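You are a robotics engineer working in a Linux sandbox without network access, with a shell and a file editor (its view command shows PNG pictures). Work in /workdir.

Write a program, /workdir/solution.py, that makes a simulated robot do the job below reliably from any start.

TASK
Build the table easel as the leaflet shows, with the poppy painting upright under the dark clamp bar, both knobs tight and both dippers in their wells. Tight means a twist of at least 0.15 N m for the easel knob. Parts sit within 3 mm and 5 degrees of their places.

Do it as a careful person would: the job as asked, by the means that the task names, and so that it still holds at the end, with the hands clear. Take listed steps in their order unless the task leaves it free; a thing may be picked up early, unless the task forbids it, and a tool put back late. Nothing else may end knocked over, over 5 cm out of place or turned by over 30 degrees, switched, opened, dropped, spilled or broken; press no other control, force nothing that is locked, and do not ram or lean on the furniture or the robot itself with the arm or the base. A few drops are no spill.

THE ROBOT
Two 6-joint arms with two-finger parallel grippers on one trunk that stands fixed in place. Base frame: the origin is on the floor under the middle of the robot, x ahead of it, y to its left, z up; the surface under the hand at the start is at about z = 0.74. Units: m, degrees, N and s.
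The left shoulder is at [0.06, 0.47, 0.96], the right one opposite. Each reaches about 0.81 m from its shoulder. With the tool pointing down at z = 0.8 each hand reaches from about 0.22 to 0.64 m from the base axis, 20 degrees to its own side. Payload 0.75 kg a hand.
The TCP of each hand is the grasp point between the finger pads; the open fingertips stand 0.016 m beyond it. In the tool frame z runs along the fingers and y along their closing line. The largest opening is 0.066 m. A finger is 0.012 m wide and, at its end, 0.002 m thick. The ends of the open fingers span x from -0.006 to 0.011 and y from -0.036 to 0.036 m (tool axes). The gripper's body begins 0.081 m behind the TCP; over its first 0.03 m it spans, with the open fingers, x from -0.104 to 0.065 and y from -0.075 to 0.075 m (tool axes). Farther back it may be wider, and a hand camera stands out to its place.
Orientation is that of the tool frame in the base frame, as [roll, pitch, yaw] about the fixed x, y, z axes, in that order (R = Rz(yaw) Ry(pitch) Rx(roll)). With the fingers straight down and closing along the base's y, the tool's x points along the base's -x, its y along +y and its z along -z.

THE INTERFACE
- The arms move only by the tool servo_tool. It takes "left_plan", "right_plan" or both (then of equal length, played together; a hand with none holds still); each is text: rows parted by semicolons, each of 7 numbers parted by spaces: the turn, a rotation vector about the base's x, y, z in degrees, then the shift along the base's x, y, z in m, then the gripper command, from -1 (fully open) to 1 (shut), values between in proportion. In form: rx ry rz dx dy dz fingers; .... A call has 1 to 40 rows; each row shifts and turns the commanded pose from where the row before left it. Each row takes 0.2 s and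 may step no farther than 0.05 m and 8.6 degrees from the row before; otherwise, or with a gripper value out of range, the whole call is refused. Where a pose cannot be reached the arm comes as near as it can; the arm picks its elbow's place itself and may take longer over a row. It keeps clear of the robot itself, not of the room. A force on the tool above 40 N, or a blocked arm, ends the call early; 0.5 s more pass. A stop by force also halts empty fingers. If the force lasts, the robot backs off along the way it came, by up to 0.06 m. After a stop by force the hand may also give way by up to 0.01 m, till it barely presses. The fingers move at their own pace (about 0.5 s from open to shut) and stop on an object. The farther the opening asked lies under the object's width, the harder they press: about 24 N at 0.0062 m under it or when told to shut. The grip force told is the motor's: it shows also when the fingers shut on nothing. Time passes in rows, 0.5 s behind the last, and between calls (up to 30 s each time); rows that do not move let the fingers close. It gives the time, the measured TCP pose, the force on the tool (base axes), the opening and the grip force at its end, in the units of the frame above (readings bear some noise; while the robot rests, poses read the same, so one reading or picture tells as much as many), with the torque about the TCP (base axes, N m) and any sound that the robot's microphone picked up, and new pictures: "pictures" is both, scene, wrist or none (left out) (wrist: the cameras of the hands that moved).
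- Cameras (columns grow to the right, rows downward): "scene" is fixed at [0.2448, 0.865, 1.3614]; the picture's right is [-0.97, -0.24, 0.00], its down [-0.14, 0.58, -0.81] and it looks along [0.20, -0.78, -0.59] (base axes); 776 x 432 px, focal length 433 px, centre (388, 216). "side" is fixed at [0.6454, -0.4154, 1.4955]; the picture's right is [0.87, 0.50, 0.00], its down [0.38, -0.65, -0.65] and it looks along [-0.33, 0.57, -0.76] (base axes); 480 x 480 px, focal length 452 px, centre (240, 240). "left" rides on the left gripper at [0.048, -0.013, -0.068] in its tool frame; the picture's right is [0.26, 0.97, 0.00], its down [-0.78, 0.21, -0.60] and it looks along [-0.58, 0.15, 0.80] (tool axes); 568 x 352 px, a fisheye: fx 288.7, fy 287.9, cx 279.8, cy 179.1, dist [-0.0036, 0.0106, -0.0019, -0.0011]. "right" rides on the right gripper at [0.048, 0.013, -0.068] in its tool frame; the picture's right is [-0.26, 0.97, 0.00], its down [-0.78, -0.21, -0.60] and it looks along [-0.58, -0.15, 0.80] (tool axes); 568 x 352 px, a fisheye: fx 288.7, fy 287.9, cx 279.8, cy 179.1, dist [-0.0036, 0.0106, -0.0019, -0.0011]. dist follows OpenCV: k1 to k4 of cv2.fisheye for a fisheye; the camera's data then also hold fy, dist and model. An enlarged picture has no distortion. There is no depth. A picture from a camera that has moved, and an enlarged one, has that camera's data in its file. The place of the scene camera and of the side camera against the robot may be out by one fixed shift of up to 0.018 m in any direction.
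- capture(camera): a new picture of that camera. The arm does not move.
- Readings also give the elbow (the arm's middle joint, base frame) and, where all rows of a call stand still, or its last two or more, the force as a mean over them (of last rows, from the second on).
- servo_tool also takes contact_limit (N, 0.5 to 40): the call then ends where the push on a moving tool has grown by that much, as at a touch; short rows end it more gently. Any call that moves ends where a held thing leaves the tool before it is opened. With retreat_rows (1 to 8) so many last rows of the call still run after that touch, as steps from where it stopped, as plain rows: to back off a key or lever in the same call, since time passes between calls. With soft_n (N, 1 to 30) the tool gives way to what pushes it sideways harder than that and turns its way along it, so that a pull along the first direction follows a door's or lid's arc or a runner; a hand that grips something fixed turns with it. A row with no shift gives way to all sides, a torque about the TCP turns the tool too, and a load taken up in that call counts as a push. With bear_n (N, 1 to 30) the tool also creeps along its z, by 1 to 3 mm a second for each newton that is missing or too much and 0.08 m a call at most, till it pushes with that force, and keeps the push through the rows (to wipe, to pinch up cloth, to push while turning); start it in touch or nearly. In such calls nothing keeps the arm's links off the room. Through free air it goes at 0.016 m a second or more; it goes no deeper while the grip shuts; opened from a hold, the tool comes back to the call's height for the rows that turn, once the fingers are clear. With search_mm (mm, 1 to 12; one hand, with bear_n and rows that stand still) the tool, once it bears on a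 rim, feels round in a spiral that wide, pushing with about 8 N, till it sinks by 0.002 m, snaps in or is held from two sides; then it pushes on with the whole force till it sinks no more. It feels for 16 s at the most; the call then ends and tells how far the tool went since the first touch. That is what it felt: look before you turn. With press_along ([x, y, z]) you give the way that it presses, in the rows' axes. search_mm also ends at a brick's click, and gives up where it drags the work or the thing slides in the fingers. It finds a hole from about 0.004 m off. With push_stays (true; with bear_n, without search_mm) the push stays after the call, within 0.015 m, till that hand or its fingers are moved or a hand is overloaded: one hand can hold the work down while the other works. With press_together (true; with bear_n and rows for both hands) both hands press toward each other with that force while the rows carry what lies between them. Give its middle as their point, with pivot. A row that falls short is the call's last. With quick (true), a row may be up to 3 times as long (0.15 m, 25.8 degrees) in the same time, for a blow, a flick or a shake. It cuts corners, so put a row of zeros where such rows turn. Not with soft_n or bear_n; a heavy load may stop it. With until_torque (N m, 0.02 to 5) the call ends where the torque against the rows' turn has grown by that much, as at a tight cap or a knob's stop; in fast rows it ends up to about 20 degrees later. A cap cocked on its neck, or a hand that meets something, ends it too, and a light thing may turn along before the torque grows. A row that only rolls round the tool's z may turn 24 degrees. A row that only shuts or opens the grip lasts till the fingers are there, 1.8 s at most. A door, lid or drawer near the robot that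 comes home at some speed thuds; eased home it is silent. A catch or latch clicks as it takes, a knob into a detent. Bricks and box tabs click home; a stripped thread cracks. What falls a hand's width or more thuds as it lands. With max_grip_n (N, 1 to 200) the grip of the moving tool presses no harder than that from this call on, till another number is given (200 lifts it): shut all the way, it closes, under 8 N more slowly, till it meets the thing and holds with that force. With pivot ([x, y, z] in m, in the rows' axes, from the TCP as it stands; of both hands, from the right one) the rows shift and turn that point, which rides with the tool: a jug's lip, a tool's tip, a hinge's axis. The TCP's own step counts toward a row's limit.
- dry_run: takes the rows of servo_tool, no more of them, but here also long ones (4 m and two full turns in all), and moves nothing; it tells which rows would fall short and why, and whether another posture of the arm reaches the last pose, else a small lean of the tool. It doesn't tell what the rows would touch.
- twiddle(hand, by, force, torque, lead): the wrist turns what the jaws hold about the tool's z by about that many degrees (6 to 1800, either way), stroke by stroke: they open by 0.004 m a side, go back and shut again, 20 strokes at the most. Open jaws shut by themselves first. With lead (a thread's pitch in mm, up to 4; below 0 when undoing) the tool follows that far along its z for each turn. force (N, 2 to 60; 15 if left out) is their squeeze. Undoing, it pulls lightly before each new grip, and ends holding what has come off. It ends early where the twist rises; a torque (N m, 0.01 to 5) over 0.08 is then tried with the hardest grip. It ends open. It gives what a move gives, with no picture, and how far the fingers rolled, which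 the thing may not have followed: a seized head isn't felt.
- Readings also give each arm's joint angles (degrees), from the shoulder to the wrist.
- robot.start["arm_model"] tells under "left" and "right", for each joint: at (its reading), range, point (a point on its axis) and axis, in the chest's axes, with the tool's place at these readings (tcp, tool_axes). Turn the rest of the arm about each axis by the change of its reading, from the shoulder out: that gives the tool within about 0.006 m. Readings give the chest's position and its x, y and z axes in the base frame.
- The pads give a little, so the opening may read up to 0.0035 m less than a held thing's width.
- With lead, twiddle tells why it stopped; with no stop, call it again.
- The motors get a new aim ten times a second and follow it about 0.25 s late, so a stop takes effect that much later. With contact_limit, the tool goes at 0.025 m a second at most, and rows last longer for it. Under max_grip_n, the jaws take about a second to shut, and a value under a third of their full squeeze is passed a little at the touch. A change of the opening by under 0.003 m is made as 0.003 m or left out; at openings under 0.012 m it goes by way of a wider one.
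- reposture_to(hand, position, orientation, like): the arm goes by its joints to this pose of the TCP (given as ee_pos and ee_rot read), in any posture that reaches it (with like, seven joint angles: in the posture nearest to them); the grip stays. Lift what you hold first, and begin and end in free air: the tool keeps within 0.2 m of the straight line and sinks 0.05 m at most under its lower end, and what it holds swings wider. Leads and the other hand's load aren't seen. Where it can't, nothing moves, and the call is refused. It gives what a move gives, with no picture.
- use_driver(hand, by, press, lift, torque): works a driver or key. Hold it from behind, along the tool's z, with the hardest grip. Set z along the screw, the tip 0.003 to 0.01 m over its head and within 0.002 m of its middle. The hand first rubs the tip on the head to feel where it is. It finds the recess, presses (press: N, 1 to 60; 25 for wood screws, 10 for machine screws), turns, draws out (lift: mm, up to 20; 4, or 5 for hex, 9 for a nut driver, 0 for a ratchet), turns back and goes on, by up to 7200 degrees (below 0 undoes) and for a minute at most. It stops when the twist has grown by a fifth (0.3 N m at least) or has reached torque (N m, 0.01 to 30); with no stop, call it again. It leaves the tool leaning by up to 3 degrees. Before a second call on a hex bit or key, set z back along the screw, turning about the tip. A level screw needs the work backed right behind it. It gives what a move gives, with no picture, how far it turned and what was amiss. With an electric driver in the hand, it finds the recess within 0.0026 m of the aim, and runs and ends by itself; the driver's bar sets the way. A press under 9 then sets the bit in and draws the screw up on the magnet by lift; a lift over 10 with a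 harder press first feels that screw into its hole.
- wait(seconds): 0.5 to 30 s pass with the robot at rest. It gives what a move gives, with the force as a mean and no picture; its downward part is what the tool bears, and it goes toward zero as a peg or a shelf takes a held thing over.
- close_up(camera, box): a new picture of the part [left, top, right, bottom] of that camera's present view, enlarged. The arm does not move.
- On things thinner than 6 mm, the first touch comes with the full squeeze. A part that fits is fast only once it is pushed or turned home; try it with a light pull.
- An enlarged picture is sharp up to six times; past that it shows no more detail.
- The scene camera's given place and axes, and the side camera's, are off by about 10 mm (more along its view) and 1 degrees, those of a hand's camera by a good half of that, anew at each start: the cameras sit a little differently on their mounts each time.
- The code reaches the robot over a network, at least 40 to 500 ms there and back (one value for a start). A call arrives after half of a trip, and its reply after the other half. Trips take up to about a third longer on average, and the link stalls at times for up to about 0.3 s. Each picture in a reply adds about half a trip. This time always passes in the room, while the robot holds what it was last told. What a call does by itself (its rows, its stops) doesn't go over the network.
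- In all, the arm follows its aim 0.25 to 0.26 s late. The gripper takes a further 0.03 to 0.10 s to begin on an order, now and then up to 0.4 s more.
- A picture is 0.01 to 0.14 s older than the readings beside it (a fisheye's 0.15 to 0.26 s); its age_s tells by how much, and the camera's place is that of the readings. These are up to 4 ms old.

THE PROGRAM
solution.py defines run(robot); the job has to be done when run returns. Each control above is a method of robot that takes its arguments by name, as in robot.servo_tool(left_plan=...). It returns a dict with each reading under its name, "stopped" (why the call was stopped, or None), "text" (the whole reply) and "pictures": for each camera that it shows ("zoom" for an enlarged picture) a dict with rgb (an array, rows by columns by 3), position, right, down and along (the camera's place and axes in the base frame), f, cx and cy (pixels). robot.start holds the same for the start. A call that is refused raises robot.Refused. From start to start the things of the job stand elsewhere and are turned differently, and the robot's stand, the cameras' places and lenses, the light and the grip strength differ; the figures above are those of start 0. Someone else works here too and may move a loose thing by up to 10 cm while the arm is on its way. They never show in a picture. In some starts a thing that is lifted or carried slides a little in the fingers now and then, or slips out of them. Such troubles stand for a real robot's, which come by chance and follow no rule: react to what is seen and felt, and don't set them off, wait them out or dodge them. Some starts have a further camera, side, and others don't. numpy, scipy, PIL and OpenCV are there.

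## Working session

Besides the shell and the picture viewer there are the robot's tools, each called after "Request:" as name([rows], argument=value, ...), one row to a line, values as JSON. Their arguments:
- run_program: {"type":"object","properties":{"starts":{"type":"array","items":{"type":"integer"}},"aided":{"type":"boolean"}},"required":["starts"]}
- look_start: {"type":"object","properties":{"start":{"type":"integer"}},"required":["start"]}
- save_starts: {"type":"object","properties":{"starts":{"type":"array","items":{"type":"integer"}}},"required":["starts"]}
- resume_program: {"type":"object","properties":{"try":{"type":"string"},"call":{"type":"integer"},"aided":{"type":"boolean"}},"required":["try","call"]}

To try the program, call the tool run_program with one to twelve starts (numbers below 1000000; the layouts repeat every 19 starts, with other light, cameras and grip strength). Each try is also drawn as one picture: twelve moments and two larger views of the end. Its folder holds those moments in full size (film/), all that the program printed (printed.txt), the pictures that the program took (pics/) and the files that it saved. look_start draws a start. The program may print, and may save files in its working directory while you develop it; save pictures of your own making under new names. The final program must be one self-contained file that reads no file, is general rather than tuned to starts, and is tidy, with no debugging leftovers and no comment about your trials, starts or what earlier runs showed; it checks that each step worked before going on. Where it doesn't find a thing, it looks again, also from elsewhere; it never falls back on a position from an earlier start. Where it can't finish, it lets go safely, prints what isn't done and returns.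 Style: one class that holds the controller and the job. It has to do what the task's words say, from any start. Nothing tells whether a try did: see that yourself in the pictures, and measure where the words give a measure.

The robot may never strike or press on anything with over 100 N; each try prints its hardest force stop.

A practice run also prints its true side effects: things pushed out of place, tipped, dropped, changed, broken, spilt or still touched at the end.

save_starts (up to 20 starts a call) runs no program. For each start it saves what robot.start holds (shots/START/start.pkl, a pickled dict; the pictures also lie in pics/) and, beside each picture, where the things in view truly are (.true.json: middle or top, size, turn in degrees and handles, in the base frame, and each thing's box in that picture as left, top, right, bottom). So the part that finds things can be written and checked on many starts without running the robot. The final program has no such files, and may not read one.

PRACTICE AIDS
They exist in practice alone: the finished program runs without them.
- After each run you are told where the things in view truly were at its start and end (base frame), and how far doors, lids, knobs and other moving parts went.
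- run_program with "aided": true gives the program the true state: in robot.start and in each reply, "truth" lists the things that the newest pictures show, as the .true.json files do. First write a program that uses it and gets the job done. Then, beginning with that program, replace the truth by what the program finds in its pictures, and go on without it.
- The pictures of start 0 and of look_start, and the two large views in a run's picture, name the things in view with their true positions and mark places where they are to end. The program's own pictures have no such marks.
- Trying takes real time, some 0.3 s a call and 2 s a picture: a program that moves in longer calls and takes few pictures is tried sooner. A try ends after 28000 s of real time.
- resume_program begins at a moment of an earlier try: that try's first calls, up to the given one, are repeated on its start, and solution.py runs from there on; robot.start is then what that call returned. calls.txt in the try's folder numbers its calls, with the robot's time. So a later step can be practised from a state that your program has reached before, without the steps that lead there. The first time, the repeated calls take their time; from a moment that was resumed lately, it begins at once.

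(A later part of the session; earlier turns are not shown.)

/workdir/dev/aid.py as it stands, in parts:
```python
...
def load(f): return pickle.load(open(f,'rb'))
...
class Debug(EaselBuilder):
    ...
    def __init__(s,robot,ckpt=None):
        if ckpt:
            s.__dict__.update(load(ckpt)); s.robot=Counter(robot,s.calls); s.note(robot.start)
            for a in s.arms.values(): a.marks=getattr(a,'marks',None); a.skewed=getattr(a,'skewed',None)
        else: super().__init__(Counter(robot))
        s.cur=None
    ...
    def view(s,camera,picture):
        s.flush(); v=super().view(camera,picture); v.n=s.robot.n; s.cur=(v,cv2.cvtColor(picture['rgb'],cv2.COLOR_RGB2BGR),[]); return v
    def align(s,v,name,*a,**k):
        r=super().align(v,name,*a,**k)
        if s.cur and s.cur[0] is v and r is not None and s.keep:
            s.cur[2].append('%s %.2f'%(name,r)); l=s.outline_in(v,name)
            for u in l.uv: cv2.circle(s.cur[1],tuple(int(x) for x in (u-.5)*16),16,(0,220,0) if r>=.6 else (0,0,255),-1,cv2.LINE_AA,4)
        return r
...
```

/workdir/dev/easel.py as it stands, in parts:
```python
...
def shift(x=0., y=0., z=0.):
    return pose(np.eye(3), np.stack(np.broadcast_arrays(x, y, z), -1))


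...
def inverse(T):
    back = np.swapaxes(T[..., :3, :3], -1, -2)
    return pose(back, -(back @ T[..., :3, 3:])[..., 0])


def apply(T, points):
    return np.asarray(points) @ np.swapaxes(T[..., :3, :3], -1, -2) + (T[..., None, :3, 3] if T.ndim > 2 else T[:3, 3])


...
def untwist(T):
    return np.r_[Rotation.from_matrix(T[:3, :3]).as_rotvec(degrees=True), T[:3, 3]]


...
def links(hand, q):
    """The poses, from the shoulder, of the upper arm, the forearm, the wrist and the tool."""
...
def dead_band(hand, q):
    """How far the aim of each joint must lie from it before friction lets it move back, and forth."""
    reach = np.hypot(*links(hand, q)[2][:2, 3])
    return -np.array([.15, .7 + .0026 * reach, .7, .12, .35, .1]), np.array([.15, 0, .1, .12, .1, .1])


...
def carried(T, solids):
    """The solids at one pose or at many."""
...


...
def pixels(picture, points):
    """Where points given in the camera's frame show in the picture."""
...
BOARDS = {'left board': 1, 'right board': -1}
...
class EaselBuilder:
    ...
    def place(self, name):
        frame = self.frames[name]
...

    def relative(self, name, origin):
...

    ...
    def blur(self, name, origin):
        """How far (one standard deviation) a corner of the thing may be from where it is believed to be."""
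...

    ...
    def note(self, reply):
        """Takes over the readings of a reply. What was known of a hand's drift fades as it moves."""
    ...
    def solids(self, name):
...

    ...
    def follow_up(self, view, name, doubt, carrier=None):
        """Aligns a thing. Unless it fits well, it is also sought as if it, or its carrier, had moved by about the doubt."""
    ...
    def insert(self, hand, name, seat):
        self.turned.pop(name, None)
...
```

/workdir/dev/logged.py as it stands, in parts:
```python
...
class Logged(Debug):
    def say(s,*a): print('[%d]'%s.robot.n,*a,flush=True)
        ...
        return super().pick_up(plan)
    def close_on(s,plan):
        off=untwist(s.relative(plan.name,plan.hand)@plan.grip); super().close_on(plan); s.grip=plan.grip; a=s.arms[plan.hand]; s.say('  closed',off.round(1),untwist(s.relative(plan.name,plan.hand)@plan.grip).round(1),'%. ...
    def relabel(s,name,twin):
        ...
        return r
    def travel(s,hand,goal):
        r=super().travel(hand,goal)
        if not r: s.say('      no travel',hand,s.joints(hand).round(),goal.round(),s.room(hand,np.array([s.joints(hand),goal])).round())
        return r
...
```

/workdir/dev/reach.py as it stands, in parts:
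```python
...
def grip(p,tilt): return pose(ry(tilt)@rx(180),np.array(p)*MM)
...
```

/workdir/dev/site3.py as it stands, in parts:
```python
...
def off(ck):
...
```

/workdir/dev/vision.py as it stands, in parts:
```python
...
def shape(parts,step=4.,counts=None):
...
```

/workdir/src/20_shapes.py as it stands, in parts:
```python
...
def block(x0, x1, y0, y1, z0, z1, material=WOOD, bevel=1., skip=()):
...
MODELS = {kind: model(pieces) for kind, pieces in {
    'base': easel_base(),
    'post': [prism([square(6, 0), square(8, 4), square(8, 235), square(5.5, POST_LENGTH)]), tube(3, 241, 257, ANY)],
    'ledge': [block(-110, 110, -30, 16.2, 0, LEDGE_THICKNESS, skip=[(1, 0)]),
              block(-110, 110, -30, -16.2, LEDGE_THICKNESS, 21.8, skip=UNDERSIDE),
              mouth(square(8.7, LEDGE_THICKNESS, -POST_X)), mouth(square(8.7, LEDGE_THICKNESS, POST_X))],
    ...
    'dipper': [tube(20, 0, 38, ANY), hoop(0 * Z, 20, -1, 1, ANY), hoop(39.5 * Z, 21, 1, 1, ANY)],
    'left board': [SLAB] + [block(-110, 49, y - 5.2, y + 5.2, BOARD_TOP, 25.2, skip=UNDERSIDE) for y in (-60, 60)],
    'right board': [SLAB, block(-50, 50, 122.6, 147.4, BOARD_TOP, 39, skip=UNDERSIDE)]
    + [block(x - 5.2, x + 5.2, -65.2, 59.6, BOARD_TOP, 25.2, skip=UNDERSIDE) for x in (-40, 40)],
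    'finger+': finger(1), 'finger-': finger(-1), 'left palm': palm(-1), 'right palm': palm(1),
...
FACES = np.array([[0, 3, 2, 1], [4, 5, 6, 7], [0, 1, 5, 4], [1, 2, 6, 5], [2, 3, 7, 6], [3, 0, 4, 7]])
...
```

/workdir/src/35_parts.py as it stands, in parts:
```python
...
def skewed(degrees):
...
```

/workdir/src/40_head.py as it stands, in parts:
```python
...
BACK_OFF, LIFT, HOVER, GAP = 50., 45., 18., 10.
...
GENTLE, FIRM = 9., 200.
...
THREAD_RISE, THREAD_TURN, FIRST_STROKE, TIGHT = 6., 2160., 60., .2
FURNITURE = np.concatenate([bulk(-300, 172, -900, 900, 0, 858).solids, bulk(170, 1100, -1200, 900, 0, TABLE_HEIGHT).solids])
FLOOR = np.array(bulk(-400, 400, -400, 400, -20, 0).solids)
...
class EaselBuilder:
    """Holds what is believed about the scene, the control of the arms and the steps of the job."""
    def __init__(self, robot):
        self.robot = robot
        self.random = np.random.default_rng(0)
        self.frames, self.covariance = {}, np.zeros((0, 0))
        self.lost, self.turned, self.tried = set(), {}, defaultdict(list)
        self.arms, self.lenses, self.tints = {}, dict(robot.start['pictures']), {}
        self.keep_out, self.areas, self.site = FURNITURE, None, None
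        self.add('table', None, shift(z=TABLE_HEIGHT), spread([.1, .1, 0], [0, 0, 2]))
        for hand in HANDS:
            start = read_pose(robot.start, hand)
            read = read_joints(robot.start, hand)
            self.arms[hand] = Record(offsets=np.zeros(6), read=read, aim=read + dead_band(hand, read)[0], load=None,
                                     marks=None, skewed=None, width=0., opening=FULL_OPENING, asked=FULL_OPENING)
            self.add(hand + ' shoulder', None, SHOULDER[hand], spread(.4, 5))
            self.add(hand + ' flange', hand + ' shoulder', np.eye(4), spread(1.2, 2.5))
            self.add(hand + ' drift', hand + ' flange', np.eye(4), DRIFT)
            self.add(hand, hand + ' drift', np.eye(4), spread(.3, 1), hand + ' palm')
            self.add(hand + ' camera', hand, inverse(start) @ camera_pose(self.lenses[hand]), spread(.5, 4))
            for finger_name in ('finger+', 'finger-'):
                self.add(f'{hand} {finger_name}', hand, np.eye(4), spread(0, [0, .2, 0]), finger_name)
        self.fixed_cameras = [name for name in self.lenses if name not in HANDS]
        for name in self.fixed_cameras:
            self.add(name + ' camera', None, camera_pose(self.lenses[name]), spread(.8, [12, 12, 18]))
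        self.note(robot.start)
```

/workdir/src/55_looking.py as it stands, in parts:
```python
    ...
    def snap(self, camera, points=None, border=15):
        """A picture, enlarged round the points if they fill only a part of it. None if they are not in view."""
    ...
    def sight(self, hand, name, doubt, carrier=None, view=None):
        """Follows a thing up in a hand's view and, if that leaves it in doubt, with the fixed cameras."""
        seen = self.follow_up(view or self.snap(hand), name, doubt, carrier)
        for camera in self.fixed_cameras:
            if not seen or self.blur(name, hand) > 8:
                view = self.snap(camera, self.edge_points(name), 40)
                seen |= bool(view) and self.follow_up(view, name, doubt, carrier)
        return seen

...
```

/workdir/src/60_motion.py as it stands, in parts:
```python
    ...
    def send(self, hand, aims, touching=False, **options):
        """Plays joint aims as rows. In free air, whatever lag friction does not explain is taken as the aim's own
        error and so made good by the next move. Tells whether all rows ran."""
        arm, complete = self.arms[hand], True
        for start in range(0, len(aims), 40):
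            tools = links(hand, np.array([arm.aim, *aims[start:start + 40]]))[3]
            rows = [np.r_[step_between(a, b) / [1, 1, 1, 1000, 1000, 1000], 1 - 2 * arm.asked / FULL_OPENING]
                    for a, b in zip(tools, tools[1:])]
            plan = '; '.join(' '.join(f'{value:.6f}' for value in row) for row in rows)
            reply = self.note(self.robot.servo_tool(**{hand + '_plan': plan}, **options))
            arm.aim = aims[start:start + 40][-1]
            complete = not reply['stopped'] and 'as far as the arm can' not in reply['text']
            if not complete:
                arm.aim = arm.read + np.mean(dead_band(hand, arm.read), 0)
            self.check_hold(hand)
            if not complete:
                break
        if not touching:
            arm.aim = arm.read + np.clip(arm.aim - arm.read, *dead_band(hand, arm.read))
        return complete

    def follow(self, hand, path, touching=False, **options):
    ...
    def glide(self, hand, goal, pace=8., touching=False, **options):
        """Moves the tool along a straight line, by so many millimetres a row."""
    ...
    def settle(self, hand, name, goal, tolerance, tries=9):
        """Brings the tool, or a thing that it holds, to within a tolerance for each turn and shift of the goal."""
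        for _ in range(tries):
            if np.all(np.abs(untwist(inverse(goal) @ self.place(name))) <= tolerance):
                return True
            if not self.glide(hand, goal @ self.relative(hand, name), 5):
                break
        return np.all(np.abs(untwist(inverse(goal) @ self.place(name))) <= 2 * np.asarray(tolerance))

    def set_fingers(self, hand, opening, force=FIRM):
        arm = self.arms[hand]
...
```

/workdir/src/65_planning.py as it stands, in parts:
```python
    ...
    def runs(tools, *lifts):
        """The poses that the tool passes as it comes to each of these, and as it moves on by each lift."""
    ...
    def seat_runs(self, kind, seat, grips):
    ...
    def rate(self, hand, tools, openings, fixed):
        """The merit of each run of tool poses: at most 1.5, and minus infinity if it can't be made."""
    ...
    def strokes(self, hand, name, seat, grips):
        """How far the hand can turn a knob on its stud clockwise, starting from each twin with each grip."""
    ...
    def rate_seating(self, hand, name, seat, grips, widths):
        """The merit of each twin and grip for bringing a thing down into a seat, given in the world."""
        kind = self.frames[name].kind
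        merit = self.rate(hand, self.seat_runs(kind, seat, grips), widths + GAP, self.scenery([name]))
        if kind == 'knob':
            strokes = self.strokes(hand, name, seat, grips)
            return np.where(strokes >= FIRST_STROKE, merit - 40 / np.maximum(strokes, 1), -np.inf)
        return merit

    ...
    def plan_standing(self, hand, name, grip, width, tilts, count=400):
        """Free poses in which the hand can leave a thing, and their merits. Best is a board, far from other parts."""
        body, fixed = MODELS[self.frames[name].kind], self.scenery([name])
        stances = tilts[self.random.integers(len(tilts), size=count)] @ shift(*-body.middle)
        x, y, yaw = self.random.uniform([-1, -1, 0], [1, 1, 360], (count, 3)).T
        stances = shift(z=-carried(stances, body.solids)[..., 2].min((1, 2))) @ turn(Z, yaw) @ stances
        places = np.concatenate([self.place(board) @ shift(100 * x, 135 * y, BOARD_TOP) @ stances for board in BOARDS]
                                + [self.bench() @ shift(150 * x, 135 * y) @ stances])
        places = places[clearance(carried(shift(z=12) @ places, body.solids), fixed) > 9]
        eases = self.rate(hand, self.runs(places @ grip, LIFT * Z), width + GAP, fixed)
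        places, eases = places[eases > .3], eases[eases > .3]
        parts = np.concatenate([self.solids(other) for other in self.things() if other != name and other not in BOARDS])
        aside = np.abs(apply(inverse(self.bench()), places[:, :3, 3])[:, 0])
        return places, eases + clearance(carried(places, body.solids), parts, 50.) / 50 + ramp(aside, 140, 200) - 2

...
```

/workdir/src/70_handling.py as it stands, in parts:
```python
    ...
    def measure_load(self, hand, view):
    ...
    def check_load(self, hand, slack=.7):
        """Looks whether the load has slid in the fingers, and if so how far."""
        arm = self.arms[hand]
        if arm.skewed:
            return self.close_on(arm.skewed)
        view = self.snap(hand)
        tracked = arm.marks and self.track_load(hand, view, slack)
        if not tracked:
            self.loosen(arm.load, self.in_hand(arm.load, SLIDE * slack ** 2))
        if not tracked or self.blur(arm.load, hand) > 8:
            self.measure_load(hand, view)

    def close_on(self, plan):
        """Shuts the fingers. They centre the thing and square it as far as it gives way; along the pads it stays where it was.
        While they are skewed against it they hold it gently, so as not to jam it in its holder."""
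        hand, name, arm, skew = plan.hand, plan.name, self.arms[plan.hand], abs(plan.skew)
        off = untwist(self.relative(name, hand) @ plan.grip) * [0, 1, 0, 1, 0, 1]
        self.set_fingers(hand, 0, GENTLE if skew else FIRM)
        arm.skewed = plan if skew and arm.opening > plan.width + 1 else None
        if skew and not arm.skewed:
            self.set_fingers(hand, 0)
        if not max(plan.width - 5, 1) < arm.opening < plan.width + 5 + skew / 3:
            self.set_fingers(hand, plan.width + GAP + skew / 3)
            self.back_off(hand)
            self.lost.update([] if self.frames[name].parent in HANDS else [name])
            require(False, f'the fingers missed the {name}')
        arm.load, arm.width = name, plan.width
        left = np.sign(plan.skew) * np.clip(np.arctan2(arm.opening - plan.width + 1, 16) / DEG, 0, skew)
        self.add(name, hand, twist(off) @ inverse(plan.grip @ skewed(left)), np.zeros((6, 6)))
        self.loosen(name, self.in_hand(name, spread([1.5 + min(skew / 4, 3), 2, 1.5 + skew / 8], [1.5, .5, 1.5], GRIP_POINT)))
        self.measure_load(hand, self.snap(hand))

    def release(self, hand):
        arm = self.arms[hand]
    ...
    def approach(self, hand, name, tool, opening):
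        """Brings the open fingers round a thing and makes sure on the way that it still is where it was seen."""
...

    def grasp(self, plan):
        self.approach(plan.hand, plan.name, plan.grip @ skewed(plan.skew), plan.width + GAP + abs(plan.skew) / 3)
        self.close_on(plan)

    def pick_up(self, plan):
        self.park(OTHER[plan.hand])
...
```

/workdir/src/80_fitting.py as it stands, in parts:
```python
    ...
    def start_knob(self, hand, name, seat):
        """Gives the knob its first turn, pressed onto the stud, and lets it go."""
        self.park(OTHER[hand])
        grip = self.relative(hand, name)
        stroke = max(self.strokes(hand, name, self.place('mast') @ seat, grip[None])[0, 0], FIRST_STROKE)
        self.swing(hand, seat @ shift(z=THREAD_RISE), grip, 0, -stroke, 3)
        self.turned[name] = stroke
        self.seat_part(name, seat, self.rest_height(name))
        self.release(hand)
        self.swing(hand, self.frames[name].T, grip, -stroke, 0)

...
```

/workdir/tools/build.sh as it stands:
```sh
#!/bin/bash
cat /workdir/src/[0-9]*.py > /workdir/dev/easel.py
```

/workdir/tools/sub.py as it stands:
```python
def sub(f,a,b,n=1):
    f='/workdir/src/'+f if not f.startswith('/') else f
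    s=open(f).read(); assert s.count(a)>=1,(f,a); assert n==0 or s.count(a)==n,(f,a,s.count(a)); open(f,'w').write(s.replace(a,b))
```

```bash
cd /workdir; r=runs/032_start35; grep -v "easel knob" $r/printed.txt | cut -c1-150 | head -24; ls $r/v*; python3 tools/montage.py view/m.png 3 .85 $(ls $r/v*scene* $r/v*side* | tail -9)
```

```text
[582] pick knob 2 left skew 0 merit 1.15 [-1. -4. 21.] [ 0.18  0.68 -0.71]
[588] glide [ 0.2 -0.1  0.4  1.5 -0.8 -0.6] [-6.6, 5.0, 6.8] [-0.09, 0.18, -0.21] [  22.   41.   96.   76.   33. -112.]
   truth {'name': 'easel parts board', 'centre': [0.558, 0.212, 0.752], 'yaw': -89.0, 'tilt': 0, 'foot_top_z': [0.74, 0.765]}
[592] glide [-0.5 -0.9  1.   8.2  0.7  6.8] [-4.9, 7.1, 12.7] [0.0, 0.3, -0.12] [  23.   44.   92.   77.   32. -112.]
   truth {'name': 'easel parts board', 'centre': [0.56, 0.206, 0.752], 'yaw': -88.0, 'tilt': 0, 'foot_top_z': [0.74, 0.765]}
[594] glide [-0.7 -0.7  1.1  8.1 -0.1  6.5] [1.2, 4.2, 14.1] [0.03, 0.16, 0.12] [  23.   44.   92.   78.   32. -112.]
   truth {'name': 'easel parts board', 'centre': [0.56, 0.206, 0.752], 'yaw': -88.0, 'tilt': 0, 'foot_top_z': [0.74, 0.765]}
[596] glide [-0.9 -0.6  0.7  6.4 -1.   6.5] [9.5, 1.9, 15.8] [-0.01, 0.24, 0.11] [  23.   44.   92.   78.   33. -112.]
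   truth {'name': 'easel parts board', 'centre': [0.559, 0.205, 0.752], 'yaw': -89.0, 'tilt': 0, 'foot_top_z': [0.74, 0.765]}
[598] glide [-0.4 -0.4  0.5  4.  -1.2  6.4] [11.5, -1.1, 19.2] [-0.12, 0.4, 0.09] [  24.   44.   93.   77.   32. -111.]
   truth {'name': 'easel parts board', 'centre': [0.556, 0.205, 0.752], 'yaw': -89.0, 'tilt': 0, 'foot_top_z': [0.74, 0.765]}
[600] glide [-0.7 -0.5  0.6  3.4 -1.1  6.4] [14.2, -0.6, 22.1] [-0.15, 0.49, -0.01] [  23.   44.   93.   78.   32. -112.]
   truth {'name': 'easel parts board', 'centre': [0.556, 0.205, 0.752], 'yaw': -89.0, 'tilt': 0, 'foot_top_z': [0.74, 0.765]}
[602] glide [  3.3   2.5  -3.4 -26.3  -0.6 -35.2] [6.9, -2.6, -4.7] [0.06, -0.09, 0.19] [  21.   39.  102.   74.   34. -114.]
   truth {'name': 'easel parts board', 'centre': [0.518, 0.236, 0.752], 'yaw': -90.0, 'tilt': 0, 'foot_top_z': [0.74, 0.765]}
Traceback (most recent call last):
  File "solution.py", line 9, in run
    b.bring(kind,seat); b.flush()
    ~~~~~~~^^^^^^^^^^^
  File "/workdir/dev/easel.py", line 1723, in bring
runs/032_start35/v0587_left.jpgls: cannot access 'runs/032_start35/v*scene*': No such file or directory
ls: cannot access 'runs/032_start35/v*side*': No such file or directory
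Traceback (most recent call last):
  File "/workdir/tools/montage.py", line 15, in <module>
    montage(sys.argv[4:],sys.argv[1],int(sys.argv[2]),float(sys.argv[3]))
    ~~~~~~~^^^^^^^^^^^^^^^^^^^^^^^^^^^^^^^^^^^^^^^^^^^^^^^^^^^^^^^^^^^^^^
  File "/workdir/tools/montage.py", line 5, in montage
    h=max(i.shape[0] for i in ims); w=max(i.shape[1] for i in ims)
ValueError: max() iterable argument is empty
```

View /workdir/runs/032_start35/film/11_982s.png

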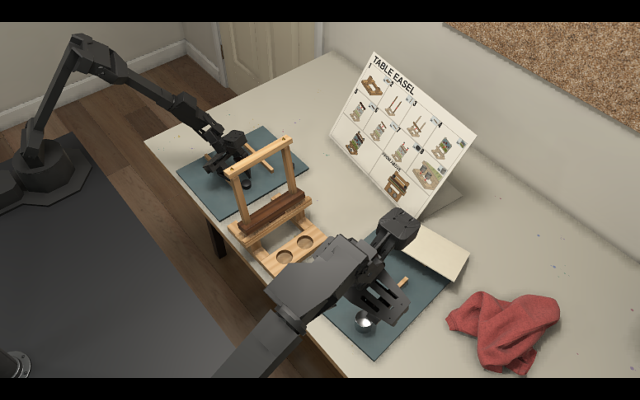

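```bash
cd /workdir; cat > dev/rack.py <<'E'
from site3 import *
run=sys.argv[1]; V=load(f'runs/{run}/views.pk'); b=off(f'runs/{run}/ck_s0.pk'); ims=[]
for cam,pic,reply in V['views']:
    b.note(dict(reply,pictures={})) if 0 else None
    print(cam,pic['rgb'].shape,'%.0f'%pic['f'],np.round(pic['position'],2))
for cam,pic,reply in V['views']:
    if cam in('scene','side'):
        v=EaselBuilder.view(b,cam,pic)
        if b.align(v,'left board') is None: continue
        k=2; im=cv2.resize(cv2.cvtColor(pic['rgb'],cv2.COLOR_RGB2BGR),None,fx=k,fy=k,interpolation=cv2.INTER_CUBIC)
        for nm in ('left board','knob 1','knob 2'):
            for S in carried(b.relative(nm,v.frame),MODELS[b.frames[nm].kind].solids):
                uv=pixels(pic,S)*k
                for f in FACES[1:2]: cv2.polylines(im,[uv[f].astype(np.int32)],True,(0,0,255),1,cv2.LINE_AA)
        cv2.imwrite('view/r%d.png'%len(ims),im); ims.append(im)
print(len(ims))
E
python3 dev/rack.py 029_start35
```

```text
left (352, 568, 3) 289 [0.3  0.05 1.05]
left (352, 568, 3) 289 [0.3  0.05 1.05]
left (352, 568, 3) 289 [0.3  0.05 1.05]
right (352, 568, 3) 289 [ 0.3  -0.21  1.08]
right (352, 568, 3) 289 [ 0.3  -0.21  1.08]
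right (352, 568, 3) 289 [ 0.3  -0.21  1.08]
scene (432, 776, 3) 594 [ 0.02 -0.67  1.83]
side (480, 480, 3) 442 [0.42 0.5  1.56]
scene (432, 776, 3) 1409 [ 0.02 -0.67  1.83]
scene (432, 776, 3) 1204 [ 0.02 -0.67  1.83]
scene (432, 776, 3) 1221 [ 0.02 -0.67  1.83]
side (480, 480, 3) 768 [0.42 0.5  1.56]
side (480, 480, 3) 942 [0.42 0.5  1.56]
side (480, 480, 3) 1116 [0.42 0.5  1.56]
left (352, 568, 3) 289 [0.4  0.12 1.11]
left (352, 568, 3) 289 [0.35 0.03 1.07]
right (352, 568, 3) 289 [ 0.47 -0.47  1.06]
right (352, 568, 3) 289 [ 0.34 -0.16  1.07]
7
```

```bash
cd /workdir; python3 tools/montage.py view/m.png 2 .9 view/r4.png view/r5.png view/r6.png view/r2.png
```

```text
(no output)
```

View /workdir/view/m.png

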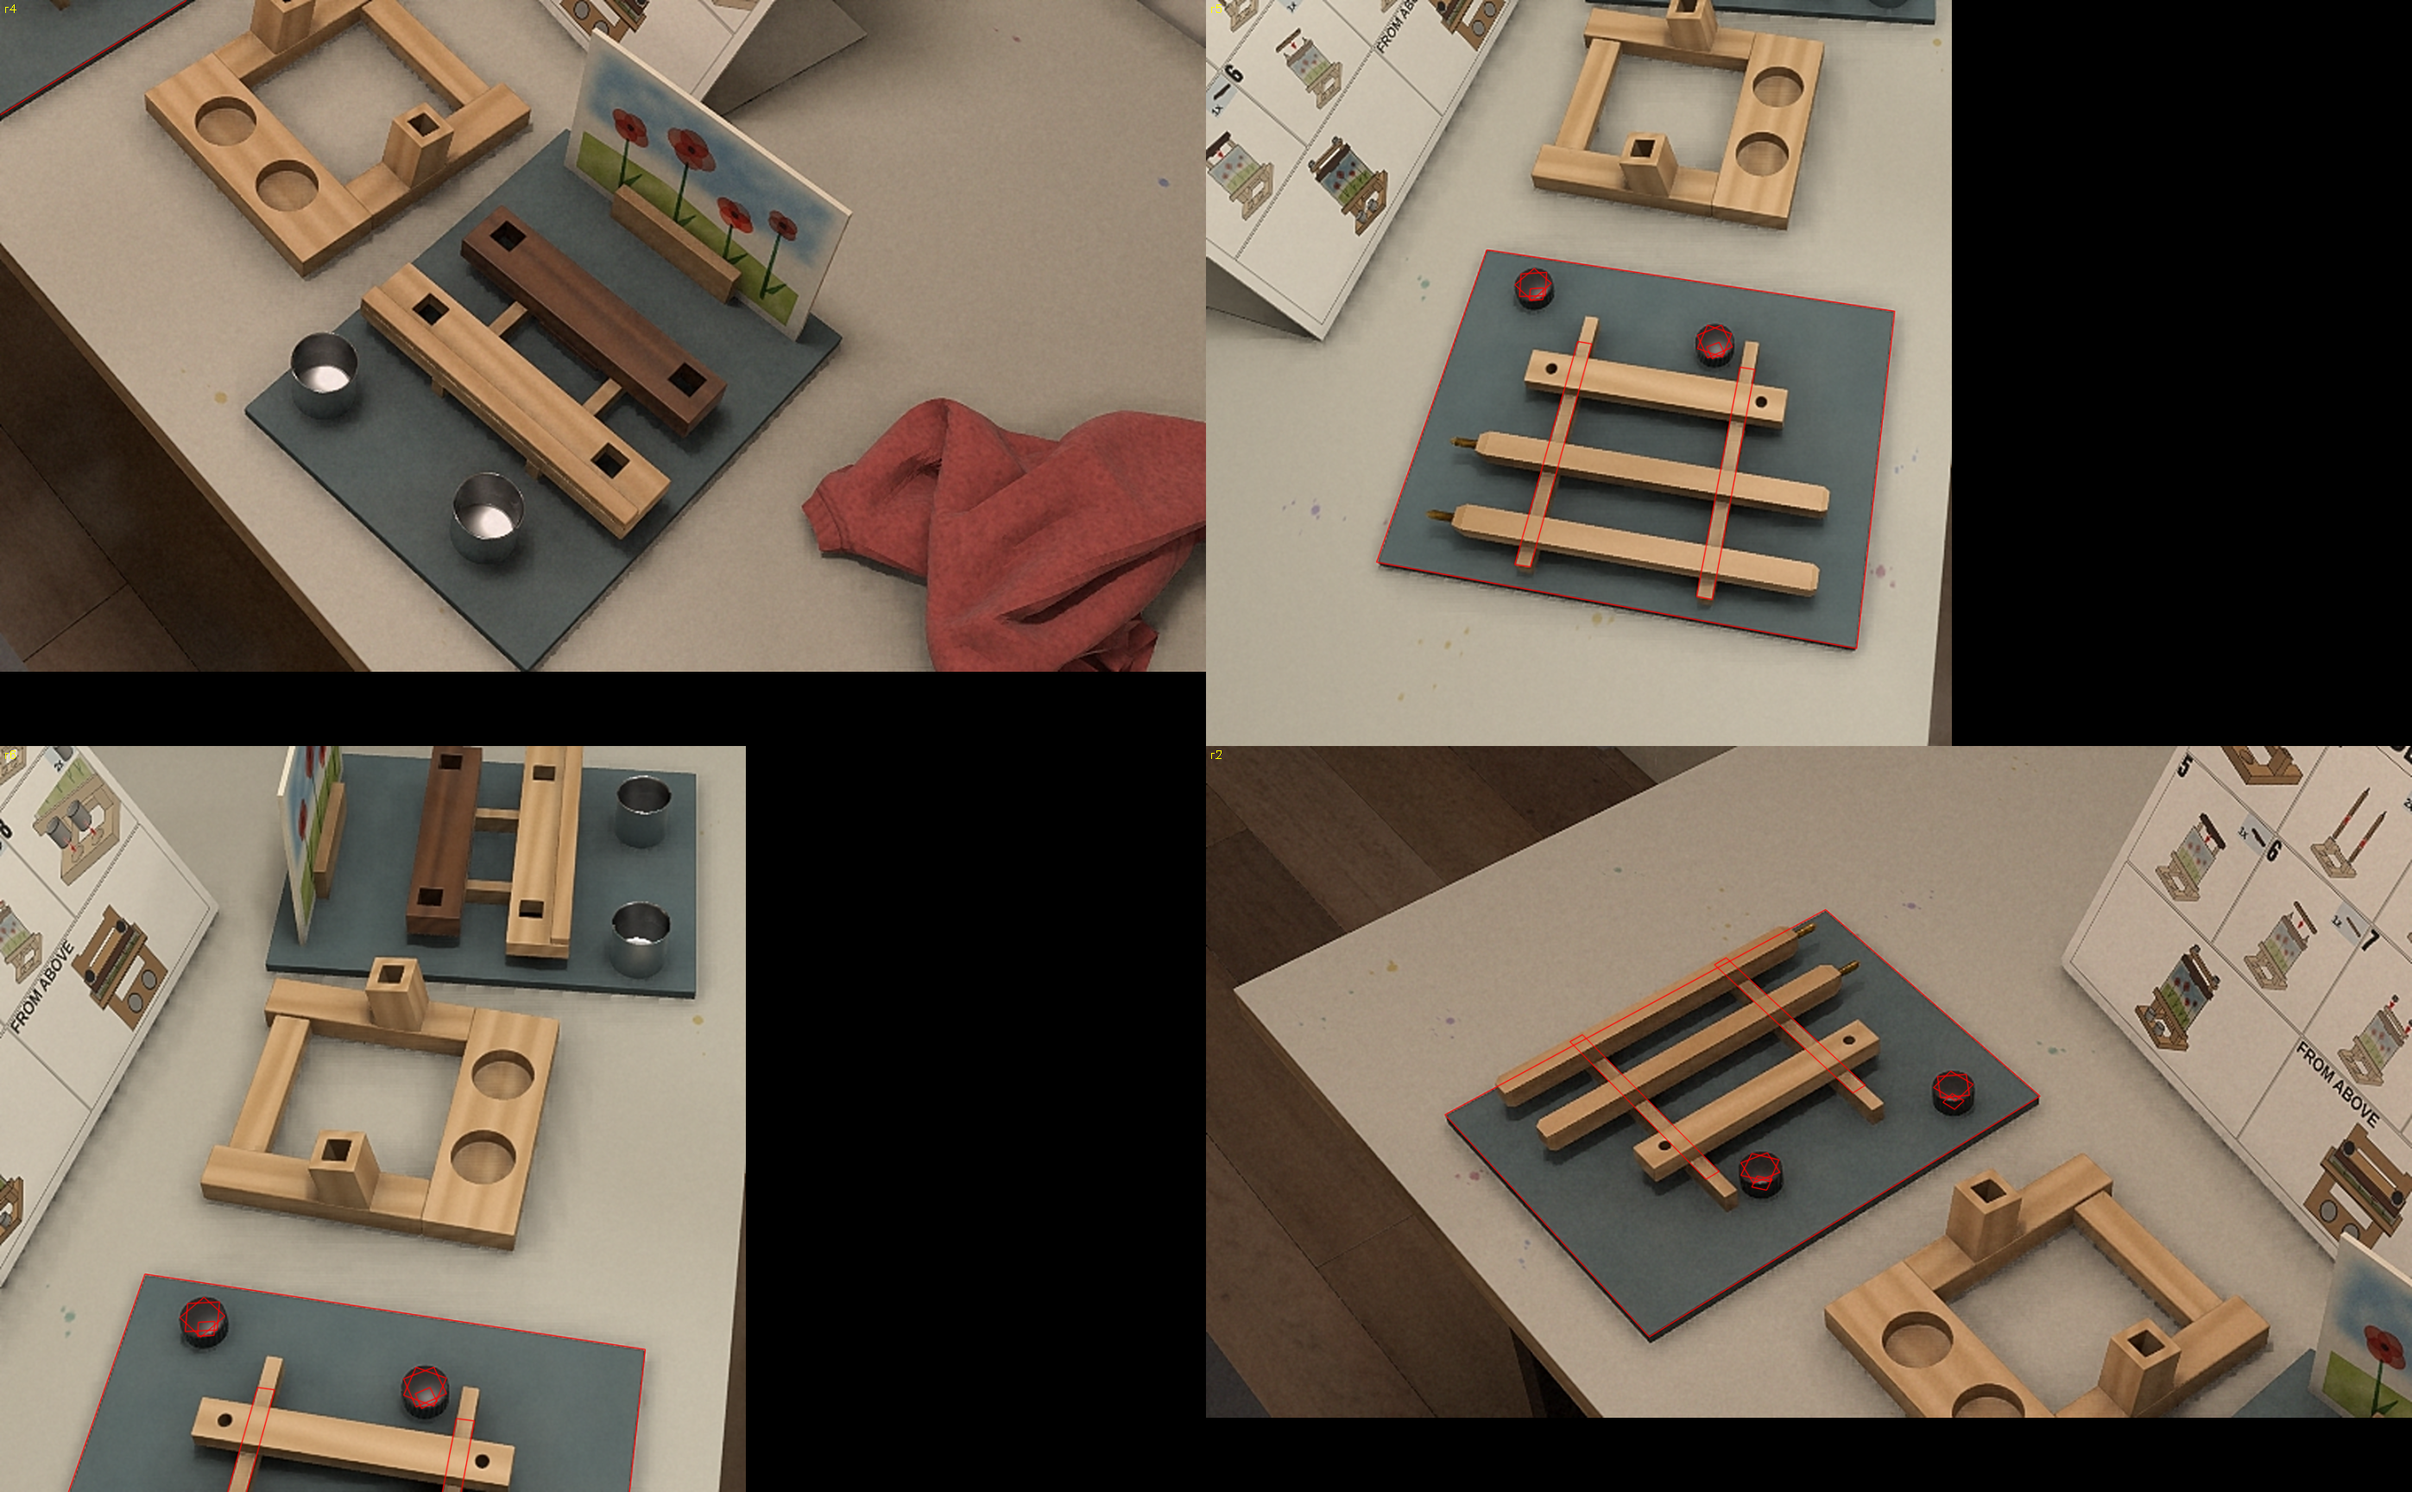

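```bash
cd /workdir; python3 - <<'E'
import sys; sys.path.insert(0,'tools')
from sub import sub
sub('20_shapes.py',"block(-110, 49, y","block(-110, 70, y")
E
tools/build.sh; cat > dev/rack.py <<'E'
from site3 import *
ims=[]
for run in sys.argv[1:]:
  V=load(f'runs/{run}/views.pk'); b=off(f'runs/{run}/ck_s0.pk')
  for board in BOARDS:
    best=None
    for cam,pic,reply in V['views']:
      if cam in('scene','side'):
        P=apply(b.relative(board,cam+' camera'),MODELS[board].solids[0]); uv=pixels(pic,P)
        if (uv>-15).all() and (uv<np.array(pic['rgb'].shape[1::-1])+15).all():
            a=cv2.contourArea(uv[4:].astype(np.float32))
            if not best or a>best[0]: best=a,cam,pic,uv
    a,cam,pic,uv=best; v=EaselBuilder.view(b,cam,pic); b.align(v,board)
    k=600/np.ptp(uv,axis=0).max(); lo=uv.min(0)-5
    im=cv2.warpAffine(cv2.cvtColor(pic['rgb'],cv2.COLOR_RGB2BGR),np.array([[k,0,k*(.5-lo[0])-.5],[0,k,k*(.5-lo[1])-.5]]),(620,520),flags=cv2.INTER_CUBIC)
    for S in carried(b.relative(board,v.frame),MODELS[board].solids):
        uv=(pixels(pic,S)-lo)*k
        cv2.polylines(im,[uv[FACES[1]].astype(np.int32)],True,(0,0,255),1,cv2.LINE_AA)
    ims.append(im)
cv2.imwrite('view/m.png',np.vstack([np.hstack(ims[::2]),np.hstack(ims[1::2])]))
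E
python3 dev/rack.py 027_start3 027_start5 028_start31
```

```text
(no output)
```

View /workdir/view/m.png

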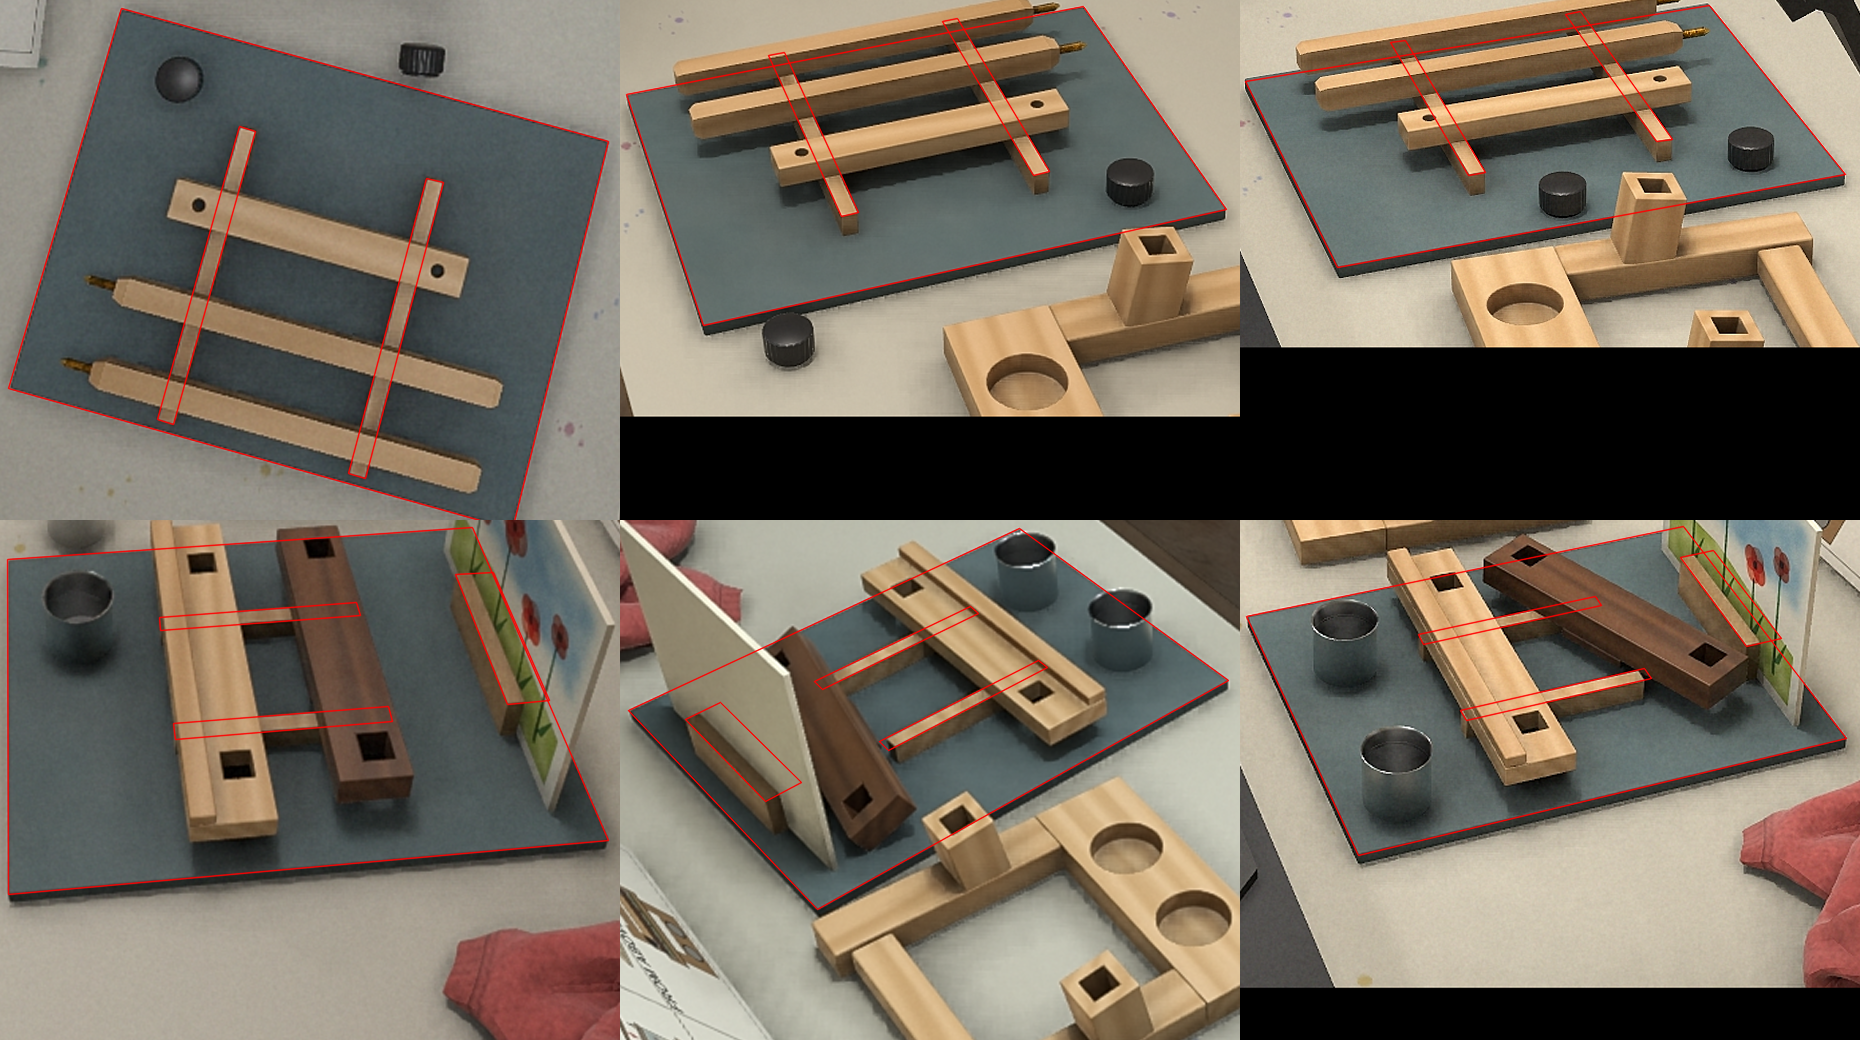

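```bash
cd /workdir; python3 - <<'E'
import sys; sys.path.insert(0,'tools')
from sub import sub
sub('20_shapes.py',"-65.2, 59.6,","-67, 56,")
sub('35_parts.py',"[-11.5]","[-11]")
# skewed grips
sub('70_handling.py','''    def close_on(self, plan):
        """Shuts the fingers. They centre the thing and square it as far as it gives way; along the pads it stays where it was.
        While they are skewed against it they hold it gently, so as not to jam it in its holder."""''','''    def close_on(self, plan, force=FIRM):
        """Shuts the fingers. They centre the thing and square it as far as it gives way; along the pads it stays where it was."""''')
sub('70_handling.py','''        self.set_fingers(hand, 0, GENTLE if skew else FIRM)
        arm.skewed = plan if skew and arm.opening > plan.width + 1 else None
        if skew and not arm.skewed:
            self.set_fingers(hand, 0)
''','''        self.set_fingers(hand, 0, force)
        view = self.snap(hand)
        arm.skewed = plan if force < FIRM or skew and arm.opening > plan.width + 1 else None
''')
sub('70_handling.py','''        self.measure_load(hand, self.snap(hand))

    def release''','''        self.measure_load(hand, view)

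    def release''')
sub('70_handling.py','''    def grasp(self, plan):
        self.approach(plan.hand, plan.name, plan.grip @ skewed(plan.skew), plan.width + GAP + abs(plan.skew) / 3)
        self.close_on(plan)
''','''    def grasp(self, plan):
        """A skewed grip is gentle till the thing has been raised, since it would jam the thing in its holder."""
        self.approach(plan.hand, plan.name, plan.grip @ skewed(plan.skew), plan.width + GAP + abs(plan.skew) / 3)
        self.close_on(plan, GENTLE if plan.skew else FIRM)
''')
sub('55_looking.py','''        """Follows a thing up in a hand's view and, if that leaves it in doubt, with the fixed cameras."""
        seen = self.follow_up(view or self.snap(hand), name, doubt, carrier)
        for camera in self.fixed_cameras:
            if not seen or self.blur(name, hand) > 8:''','''        """Follows a thing up in a hand's view and, if that leaves it in doubt, with the fixed cameras.
        The hand that holds the painting sees it edge on, which is too little to seek it by."""
        edge_on = self.arms[hand].load == name == 'painting'
        seen = self.follow_up(view or self.snap(hand), name, doubt * (not edge_on), carrier)
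        for camera in self.fixed_cameras:
            if edge_on or not seen or self.blur(name, hand) > 8:''')
# wind-up
sub('60_motion.py','''        if not touching:
            arm.aim = arm.read + np.clip(arm.aim - arm.read, *dead_band(hand, arm.read))
''','''        if not touching:
            explained = arm.read + np.clip(arm.aim - arm.read, *dead_band(hand, arm.read))
            arm.aim, arm.made_good = explained, arm.made_good + arm.aim - explained
''')
sub('60_motion.py','''        """Brings the tool, or a thing that it holds, to within a tolerance for each turn and shift of the goal."""
        for _ in range(tries):''','''        """Brings the tool, or a thing that it holds, to within a tolerance for each turn and shift of the goal.
        If much lag has to be made good, something is in the way, and the arm stops pushing."""
        arm = self.arms[hand]
        arm.made_good = np.zeros(6)
        for _ in range(tries):''')
sub('60_motion.py','''5):
                break
        return np.all(''','''5):
                break
            if np.linalg.norm((links(hand, arm.read + arm.made_good)[3] - links(hand, arm.read)[3])[:3, 3]) > 9:
                arm.aim = arm.aim + arm.made_good
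                self.glide(hand, self.place(hand), touching=True)
                break
        return np.all(''')
sub('40_head.py',"marks=None, skewed=None, width","made_good=np.zeros(6), marks=None, skewed=None, width")
sub('/workdir/dev/aid.py',"a.skewed=getattr(a,'skewed',None)","a.skewed=getattr(a,'skewed',None); a.made_good=np.zeros(6)")
# knob seat
sub('65_planning.py','''        kind = self.frames[name].kind
        merit = self.rate(hand, self.seat_runs(kind, seat, grips)''','''        kind = self.frames[name].kind
        seat = seat @ THREAD_START if kind == 'knob' else seat
        merit = self.rate(hand, self.seat_runs(kind, seat, grips)''')
sub('80_fitting.py',"self.strokes(hand, name, self.place('mast') @ seat, grip[None])","self.strokes(hand, name, self.place('mast') @ seat @ THREAD_START, grip[None])")
sub('40_head.py',"FURNITURE = ","THREAD_START = shift(z=THREAD_RISE - 2)\nFURNITURE = ")
sub('65_planning.py',"self.runs(places @ grip, LIFT * Z), width + GAP, fixed)","self.runs(shift(z=2.5) @ places @ grip, LIFT * Z), width + GAP, fixed)")
sub('/workdir/dev/logged.py',"def close_on(s,plan):","def close_on(s,plan,*f):")
sub('/workdir/dev/logged.py',"super().close_on(plan);","super().close_on(plan,*f);")
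sub('/workdir/dev/logged.py',"    def travel(s,hand,goal):","""    def settle(s,hand,name,goal,*a,**k):
        n=s.robot.n; r=super().settle(hand,name,goal,*a,**k); A=s.arms[hand]; d=np.linalg.norm((links(hand,A.read+A.made_good)[3]-links(hand,A.read)[3])[:3,3])
        if d>5 or not r: s.say('      settle',name,r,s.robot.n-n,'made good %.1f'%d,untwist(inverse(goal)@s.place(name)).round(1))
        return r
    def travel(s,hand,goal):""")
E
tools/build.sh; python3 dev/s9.py runs/030_start35/ck_s13.pk | head -16; cat src/67_survey.py
```

```text
 left
[ 532.   24. 1017.]
left [-inf -inf -inf -inf -inf -inf -inf -inf -0.2 -inf -inf -inf -inf -inf -0.4 -0.2 -inf -inf -inf]
[15  0  0  0  0  0  0  0 60  0 45 45 30 15 60 75 45 30  0]
right [-inf -inf -inf -inf -inf -inf -inf -inf -inf -inf -inf -inf -inf -inf -inf -inf -inf -inf -inf]
[ 0  0  0  0  0  0  0  0  0  0 15  0  0  0  0  0  0 15 15]
[[0 0 0 0 0 0 0 0 0 0 0 0 0 0 0 0 0 0 0 0 0 0 0 0]]
[[-inf -inf -inf -inf -inf -inf -inf -inf -inf -inf -inf -inf -inf -inf -inf -inf -inf  0.8  0.5 -inf -inf -inf -inf -inf]]
reach [[0.  0.  0.  0.  0.  0.  0.  0.  0.  0.  0.  0.  0.2 0.8 1.  1.  1.  0.9 0.6 0.  0.  0.  0.  0. ]]
room [[0.  0.  0.  0.1 0.3 0.4 0.3 0.3 0.1 0.  0.  0.  0.  0.  0.  0.  0.  0.  0.1 0.  0.  0.  0.  0. ]]
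[ 382.   24. 1017.]
left [ 0.5  0.4  0.6  0.7 -inf  0.9  0.9  0.8  0.7 -0.4  0.1  0.   0.   0.2  0.4  0.   0.   0.  -0.4]
[ 75  75  45  45   0 105 135 135 165  15  75  60  75  75 165  75  60  75  45]
right [-inf -inf -inf -inf -inf -inf -inf -inf  0.1 -0.2 -0.2 -inf -inf -inf -0.1  0.   0.3 -inf -0. ]
[15  0  0  0  0  0  0  0 45 15 45 45 30 30 60 75 90 45 60]
[[ 0  0  0  0  0  0  0  0  0  0  0  0  0  0  0  0  0 15 30 45  0  0  0  0]]
    # ------------------------------------------------------------ surveying

    def free_hands(self):
        return [hand for hand in HANDS if not self.arms[hand].load]

    def stand_aside(self, hand):
        """Parks an empty hand, wide open, where its arm hides least of the table from the fixed cameras."""
        points = np.transpose(grid(np.arange(280, 700, 40), np.arange(-450, 560, 40), [TABLE_HEIGHT + 20]))
        eyes = [self.place(camera + ' camera') for camera in self.fixed_cameras]
        mounts = np.concatenate([carried(eye, np.array(bulk(-40, 40, -40, 40, -60, 20).solids)) for eye in eyes])

        def hiding(q):
            solids = self.swept(hand, self.tool_at(hand, q[None]))
            return (sum(hidden(points, eye[:3, 3], solids).mean() for eye in eyes) + (clearance(solids[None], mounts)[0] < 20)
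                    + np.abs(q - PARKED).sum() / 3000)

        postures = [np.r_[swing, fold, PARKED[3:]] for swing, fold in product((5, -25, -55), (PARKED[1:3], [-55, 115]))]
        if any(self.park(hand, q) for q in sorted(postures, key=hiding)[:3]):
            self.set_fingers(hand, FULL_OPENING)

    def find_base(self):
        """Finds the base in one view, of a fixed camera or else of a hand. Gives the middles of the areas round it."""
        middle = np.transpose(grid([380, 480, 580], [-100, 50, 200], [TABLE_HEIGHT]))
        for cameras in (self.fixed_cameras, HANDS[:1], HANDS[1:], HANDS[:1]):
            views = []
            for camera in cameras:
                if camera not in HANDS or self.go_look(camera, [middle], distance=(330, 420), pitch=(135, 178), eagerness=0):
                    self.retain(self.snap(camera), views)
            finds = sorted(((self.seek([view], 'base', 'base'), view) for view in views), key=lambda find: -find[0].score)
            for found, view in finds:
                self.enter('base', 'base', found)
                if found.score > .48 and self.register(view, ['base']):
                    return self.place('base')[:3, 3] + [[-20, aside, 0] for aside in (270, 0, -270)]
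                self.lost.add('base')
        require(False, 'the base was not found')

    def overlook(self):
        """The fixed cameras' views of each area, and the things that show in them but fit in none."""
        views, shown, fitting = [], set(), set()
        area = np.transpose(grid([-200, -70, 70, 200], [-170, 0, 170], [0, 60]))
        for camera, middle in product(self.fixed_cameras, self.areas):
            view = self.snap(camera, middle + area)
            if view and not any(all(view.picture[key] == other.picture[key] for key in ('f', 'cx', 'cy')) for other in views):
                self.retain(view, views)
                fitting.update(self.register(view, self.things()))
                shown.update(name for name in self.things() if len(self.outline_in(view, name).uv) > 20)
        return views, shown - fitting

    def look_over(self, hand, views, names):
        """Adds two views of a hand's side of the table and of the named things there. Gives the things that fit in them."""
        near = [name for name in names if name in SOUGHT[2:] and (self.place(name)[1, 3] > self.areas[1, 1]) == (hand == 'left')]
        groups = [self.edge_points(hand + ' board'), self.edge_points('base')]
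        groups += [np.concatenate([self.edge_points(name) for name in near])] * 2 if near else []
        sighted = set()
        for eagerness in (.5, -.3):
            if self.go_look(hand, groups, avoid=LOW_AIR, distance=(260, 380), pitch=(130, 178), eagerness=eagerness):
                self.retain(self.snap(hand), views)
                fitting = self.register(views[-1], self.things())
                if not fitting and self.register(views[-1], [name for name in self.things() if name not in names]):
                    fitting = [name for name in self.things() if (self.align(views[-1], name) or 0) >= FITS]
                sighted.update(fitting)
                if not fitting:
                    views.pop()
        self.park(hand)
        return sighted

    def search(self, views, names):
        """Seeks things in the views, and adds views of the hands till each is also made out from close by."""
        sighted = set()
        for attempt in range(5):
            sighted -= {name for name in names if self.relocate(views, name)}
            names = [name for name in names if name not in sighted]
            for hand in self.free_hands() if names and attempt < 4 else ():
                sighted |= self.look_over(hand, views, names)
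        self.lost.update(name for name in names if name in SOUGHT[2:])

    def bench(self):
        """The frame on the table between the boards: x along their row, y toward the back."""
        left, right = (self.place(board)[:3, 3] for board in BOARDS)
        return shift(*(left + right) / 2) @ turn(Z, heading(right - left))

    def survey(self):
        """Measures the grippers in their own cameras and finds all things. The arms then keep out of the space
        behind and beside the boards, where the leaflet and other people's things are."""
        self.keep_out = np.r_[FURNITURE, LOW_AIR]
        for hand in HANDS:
            for opening in (FULL_OPENING, 40, 20):
                self.set_fingers(hand, opening)
                fingers = [hand + ' finger+', hand + ' finger-']
                view = self.snap(hand, np.concatenate([self.edge_points(name) for name in fingers]))
                for name in fingers:
                    self.align(view, name)
            self.stand_aside(hand)
        self.areas = self.find_base()
        self.add('mast', 'base', np.eye(4), MAST_PLAY)
        self.search(self.overlook()[0], SOUGHT)
        behind = carried(self.bench() @ shift(0, 180) @ turn(X, -25), np.array(bulk(-600, 600, 0, 50, 0, 290).solids))
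        beside = [carried(self.place(board) @ shift(-275 * side), np.array(bulk(-130, 130, 0, 290, 0, 63).solids))
                  for board, side in BOARDS.items()]
        self.keep_out = np.concatenate([FURNITURE, behind, *beside])

    def review(self):
        """Seeks anew whatever is lost or no longer shows where it was."""
        for hand in self.free_hands():
            self.stand_aside(hand)
        self.nudge_easel()
        views, missing = self.overlook()
        seats = {name: self.frames[name].T for name in self.lost if self.frames[name].parent != 'table'}
        self.search(views, [name for name in ('base', *SOUGHT)
                            if name in self.lost or name in missing and self.frames[name].parent == 'table'])
        for name in self.lost & set(seats):
            self.seat_part(name, seats[name])
```

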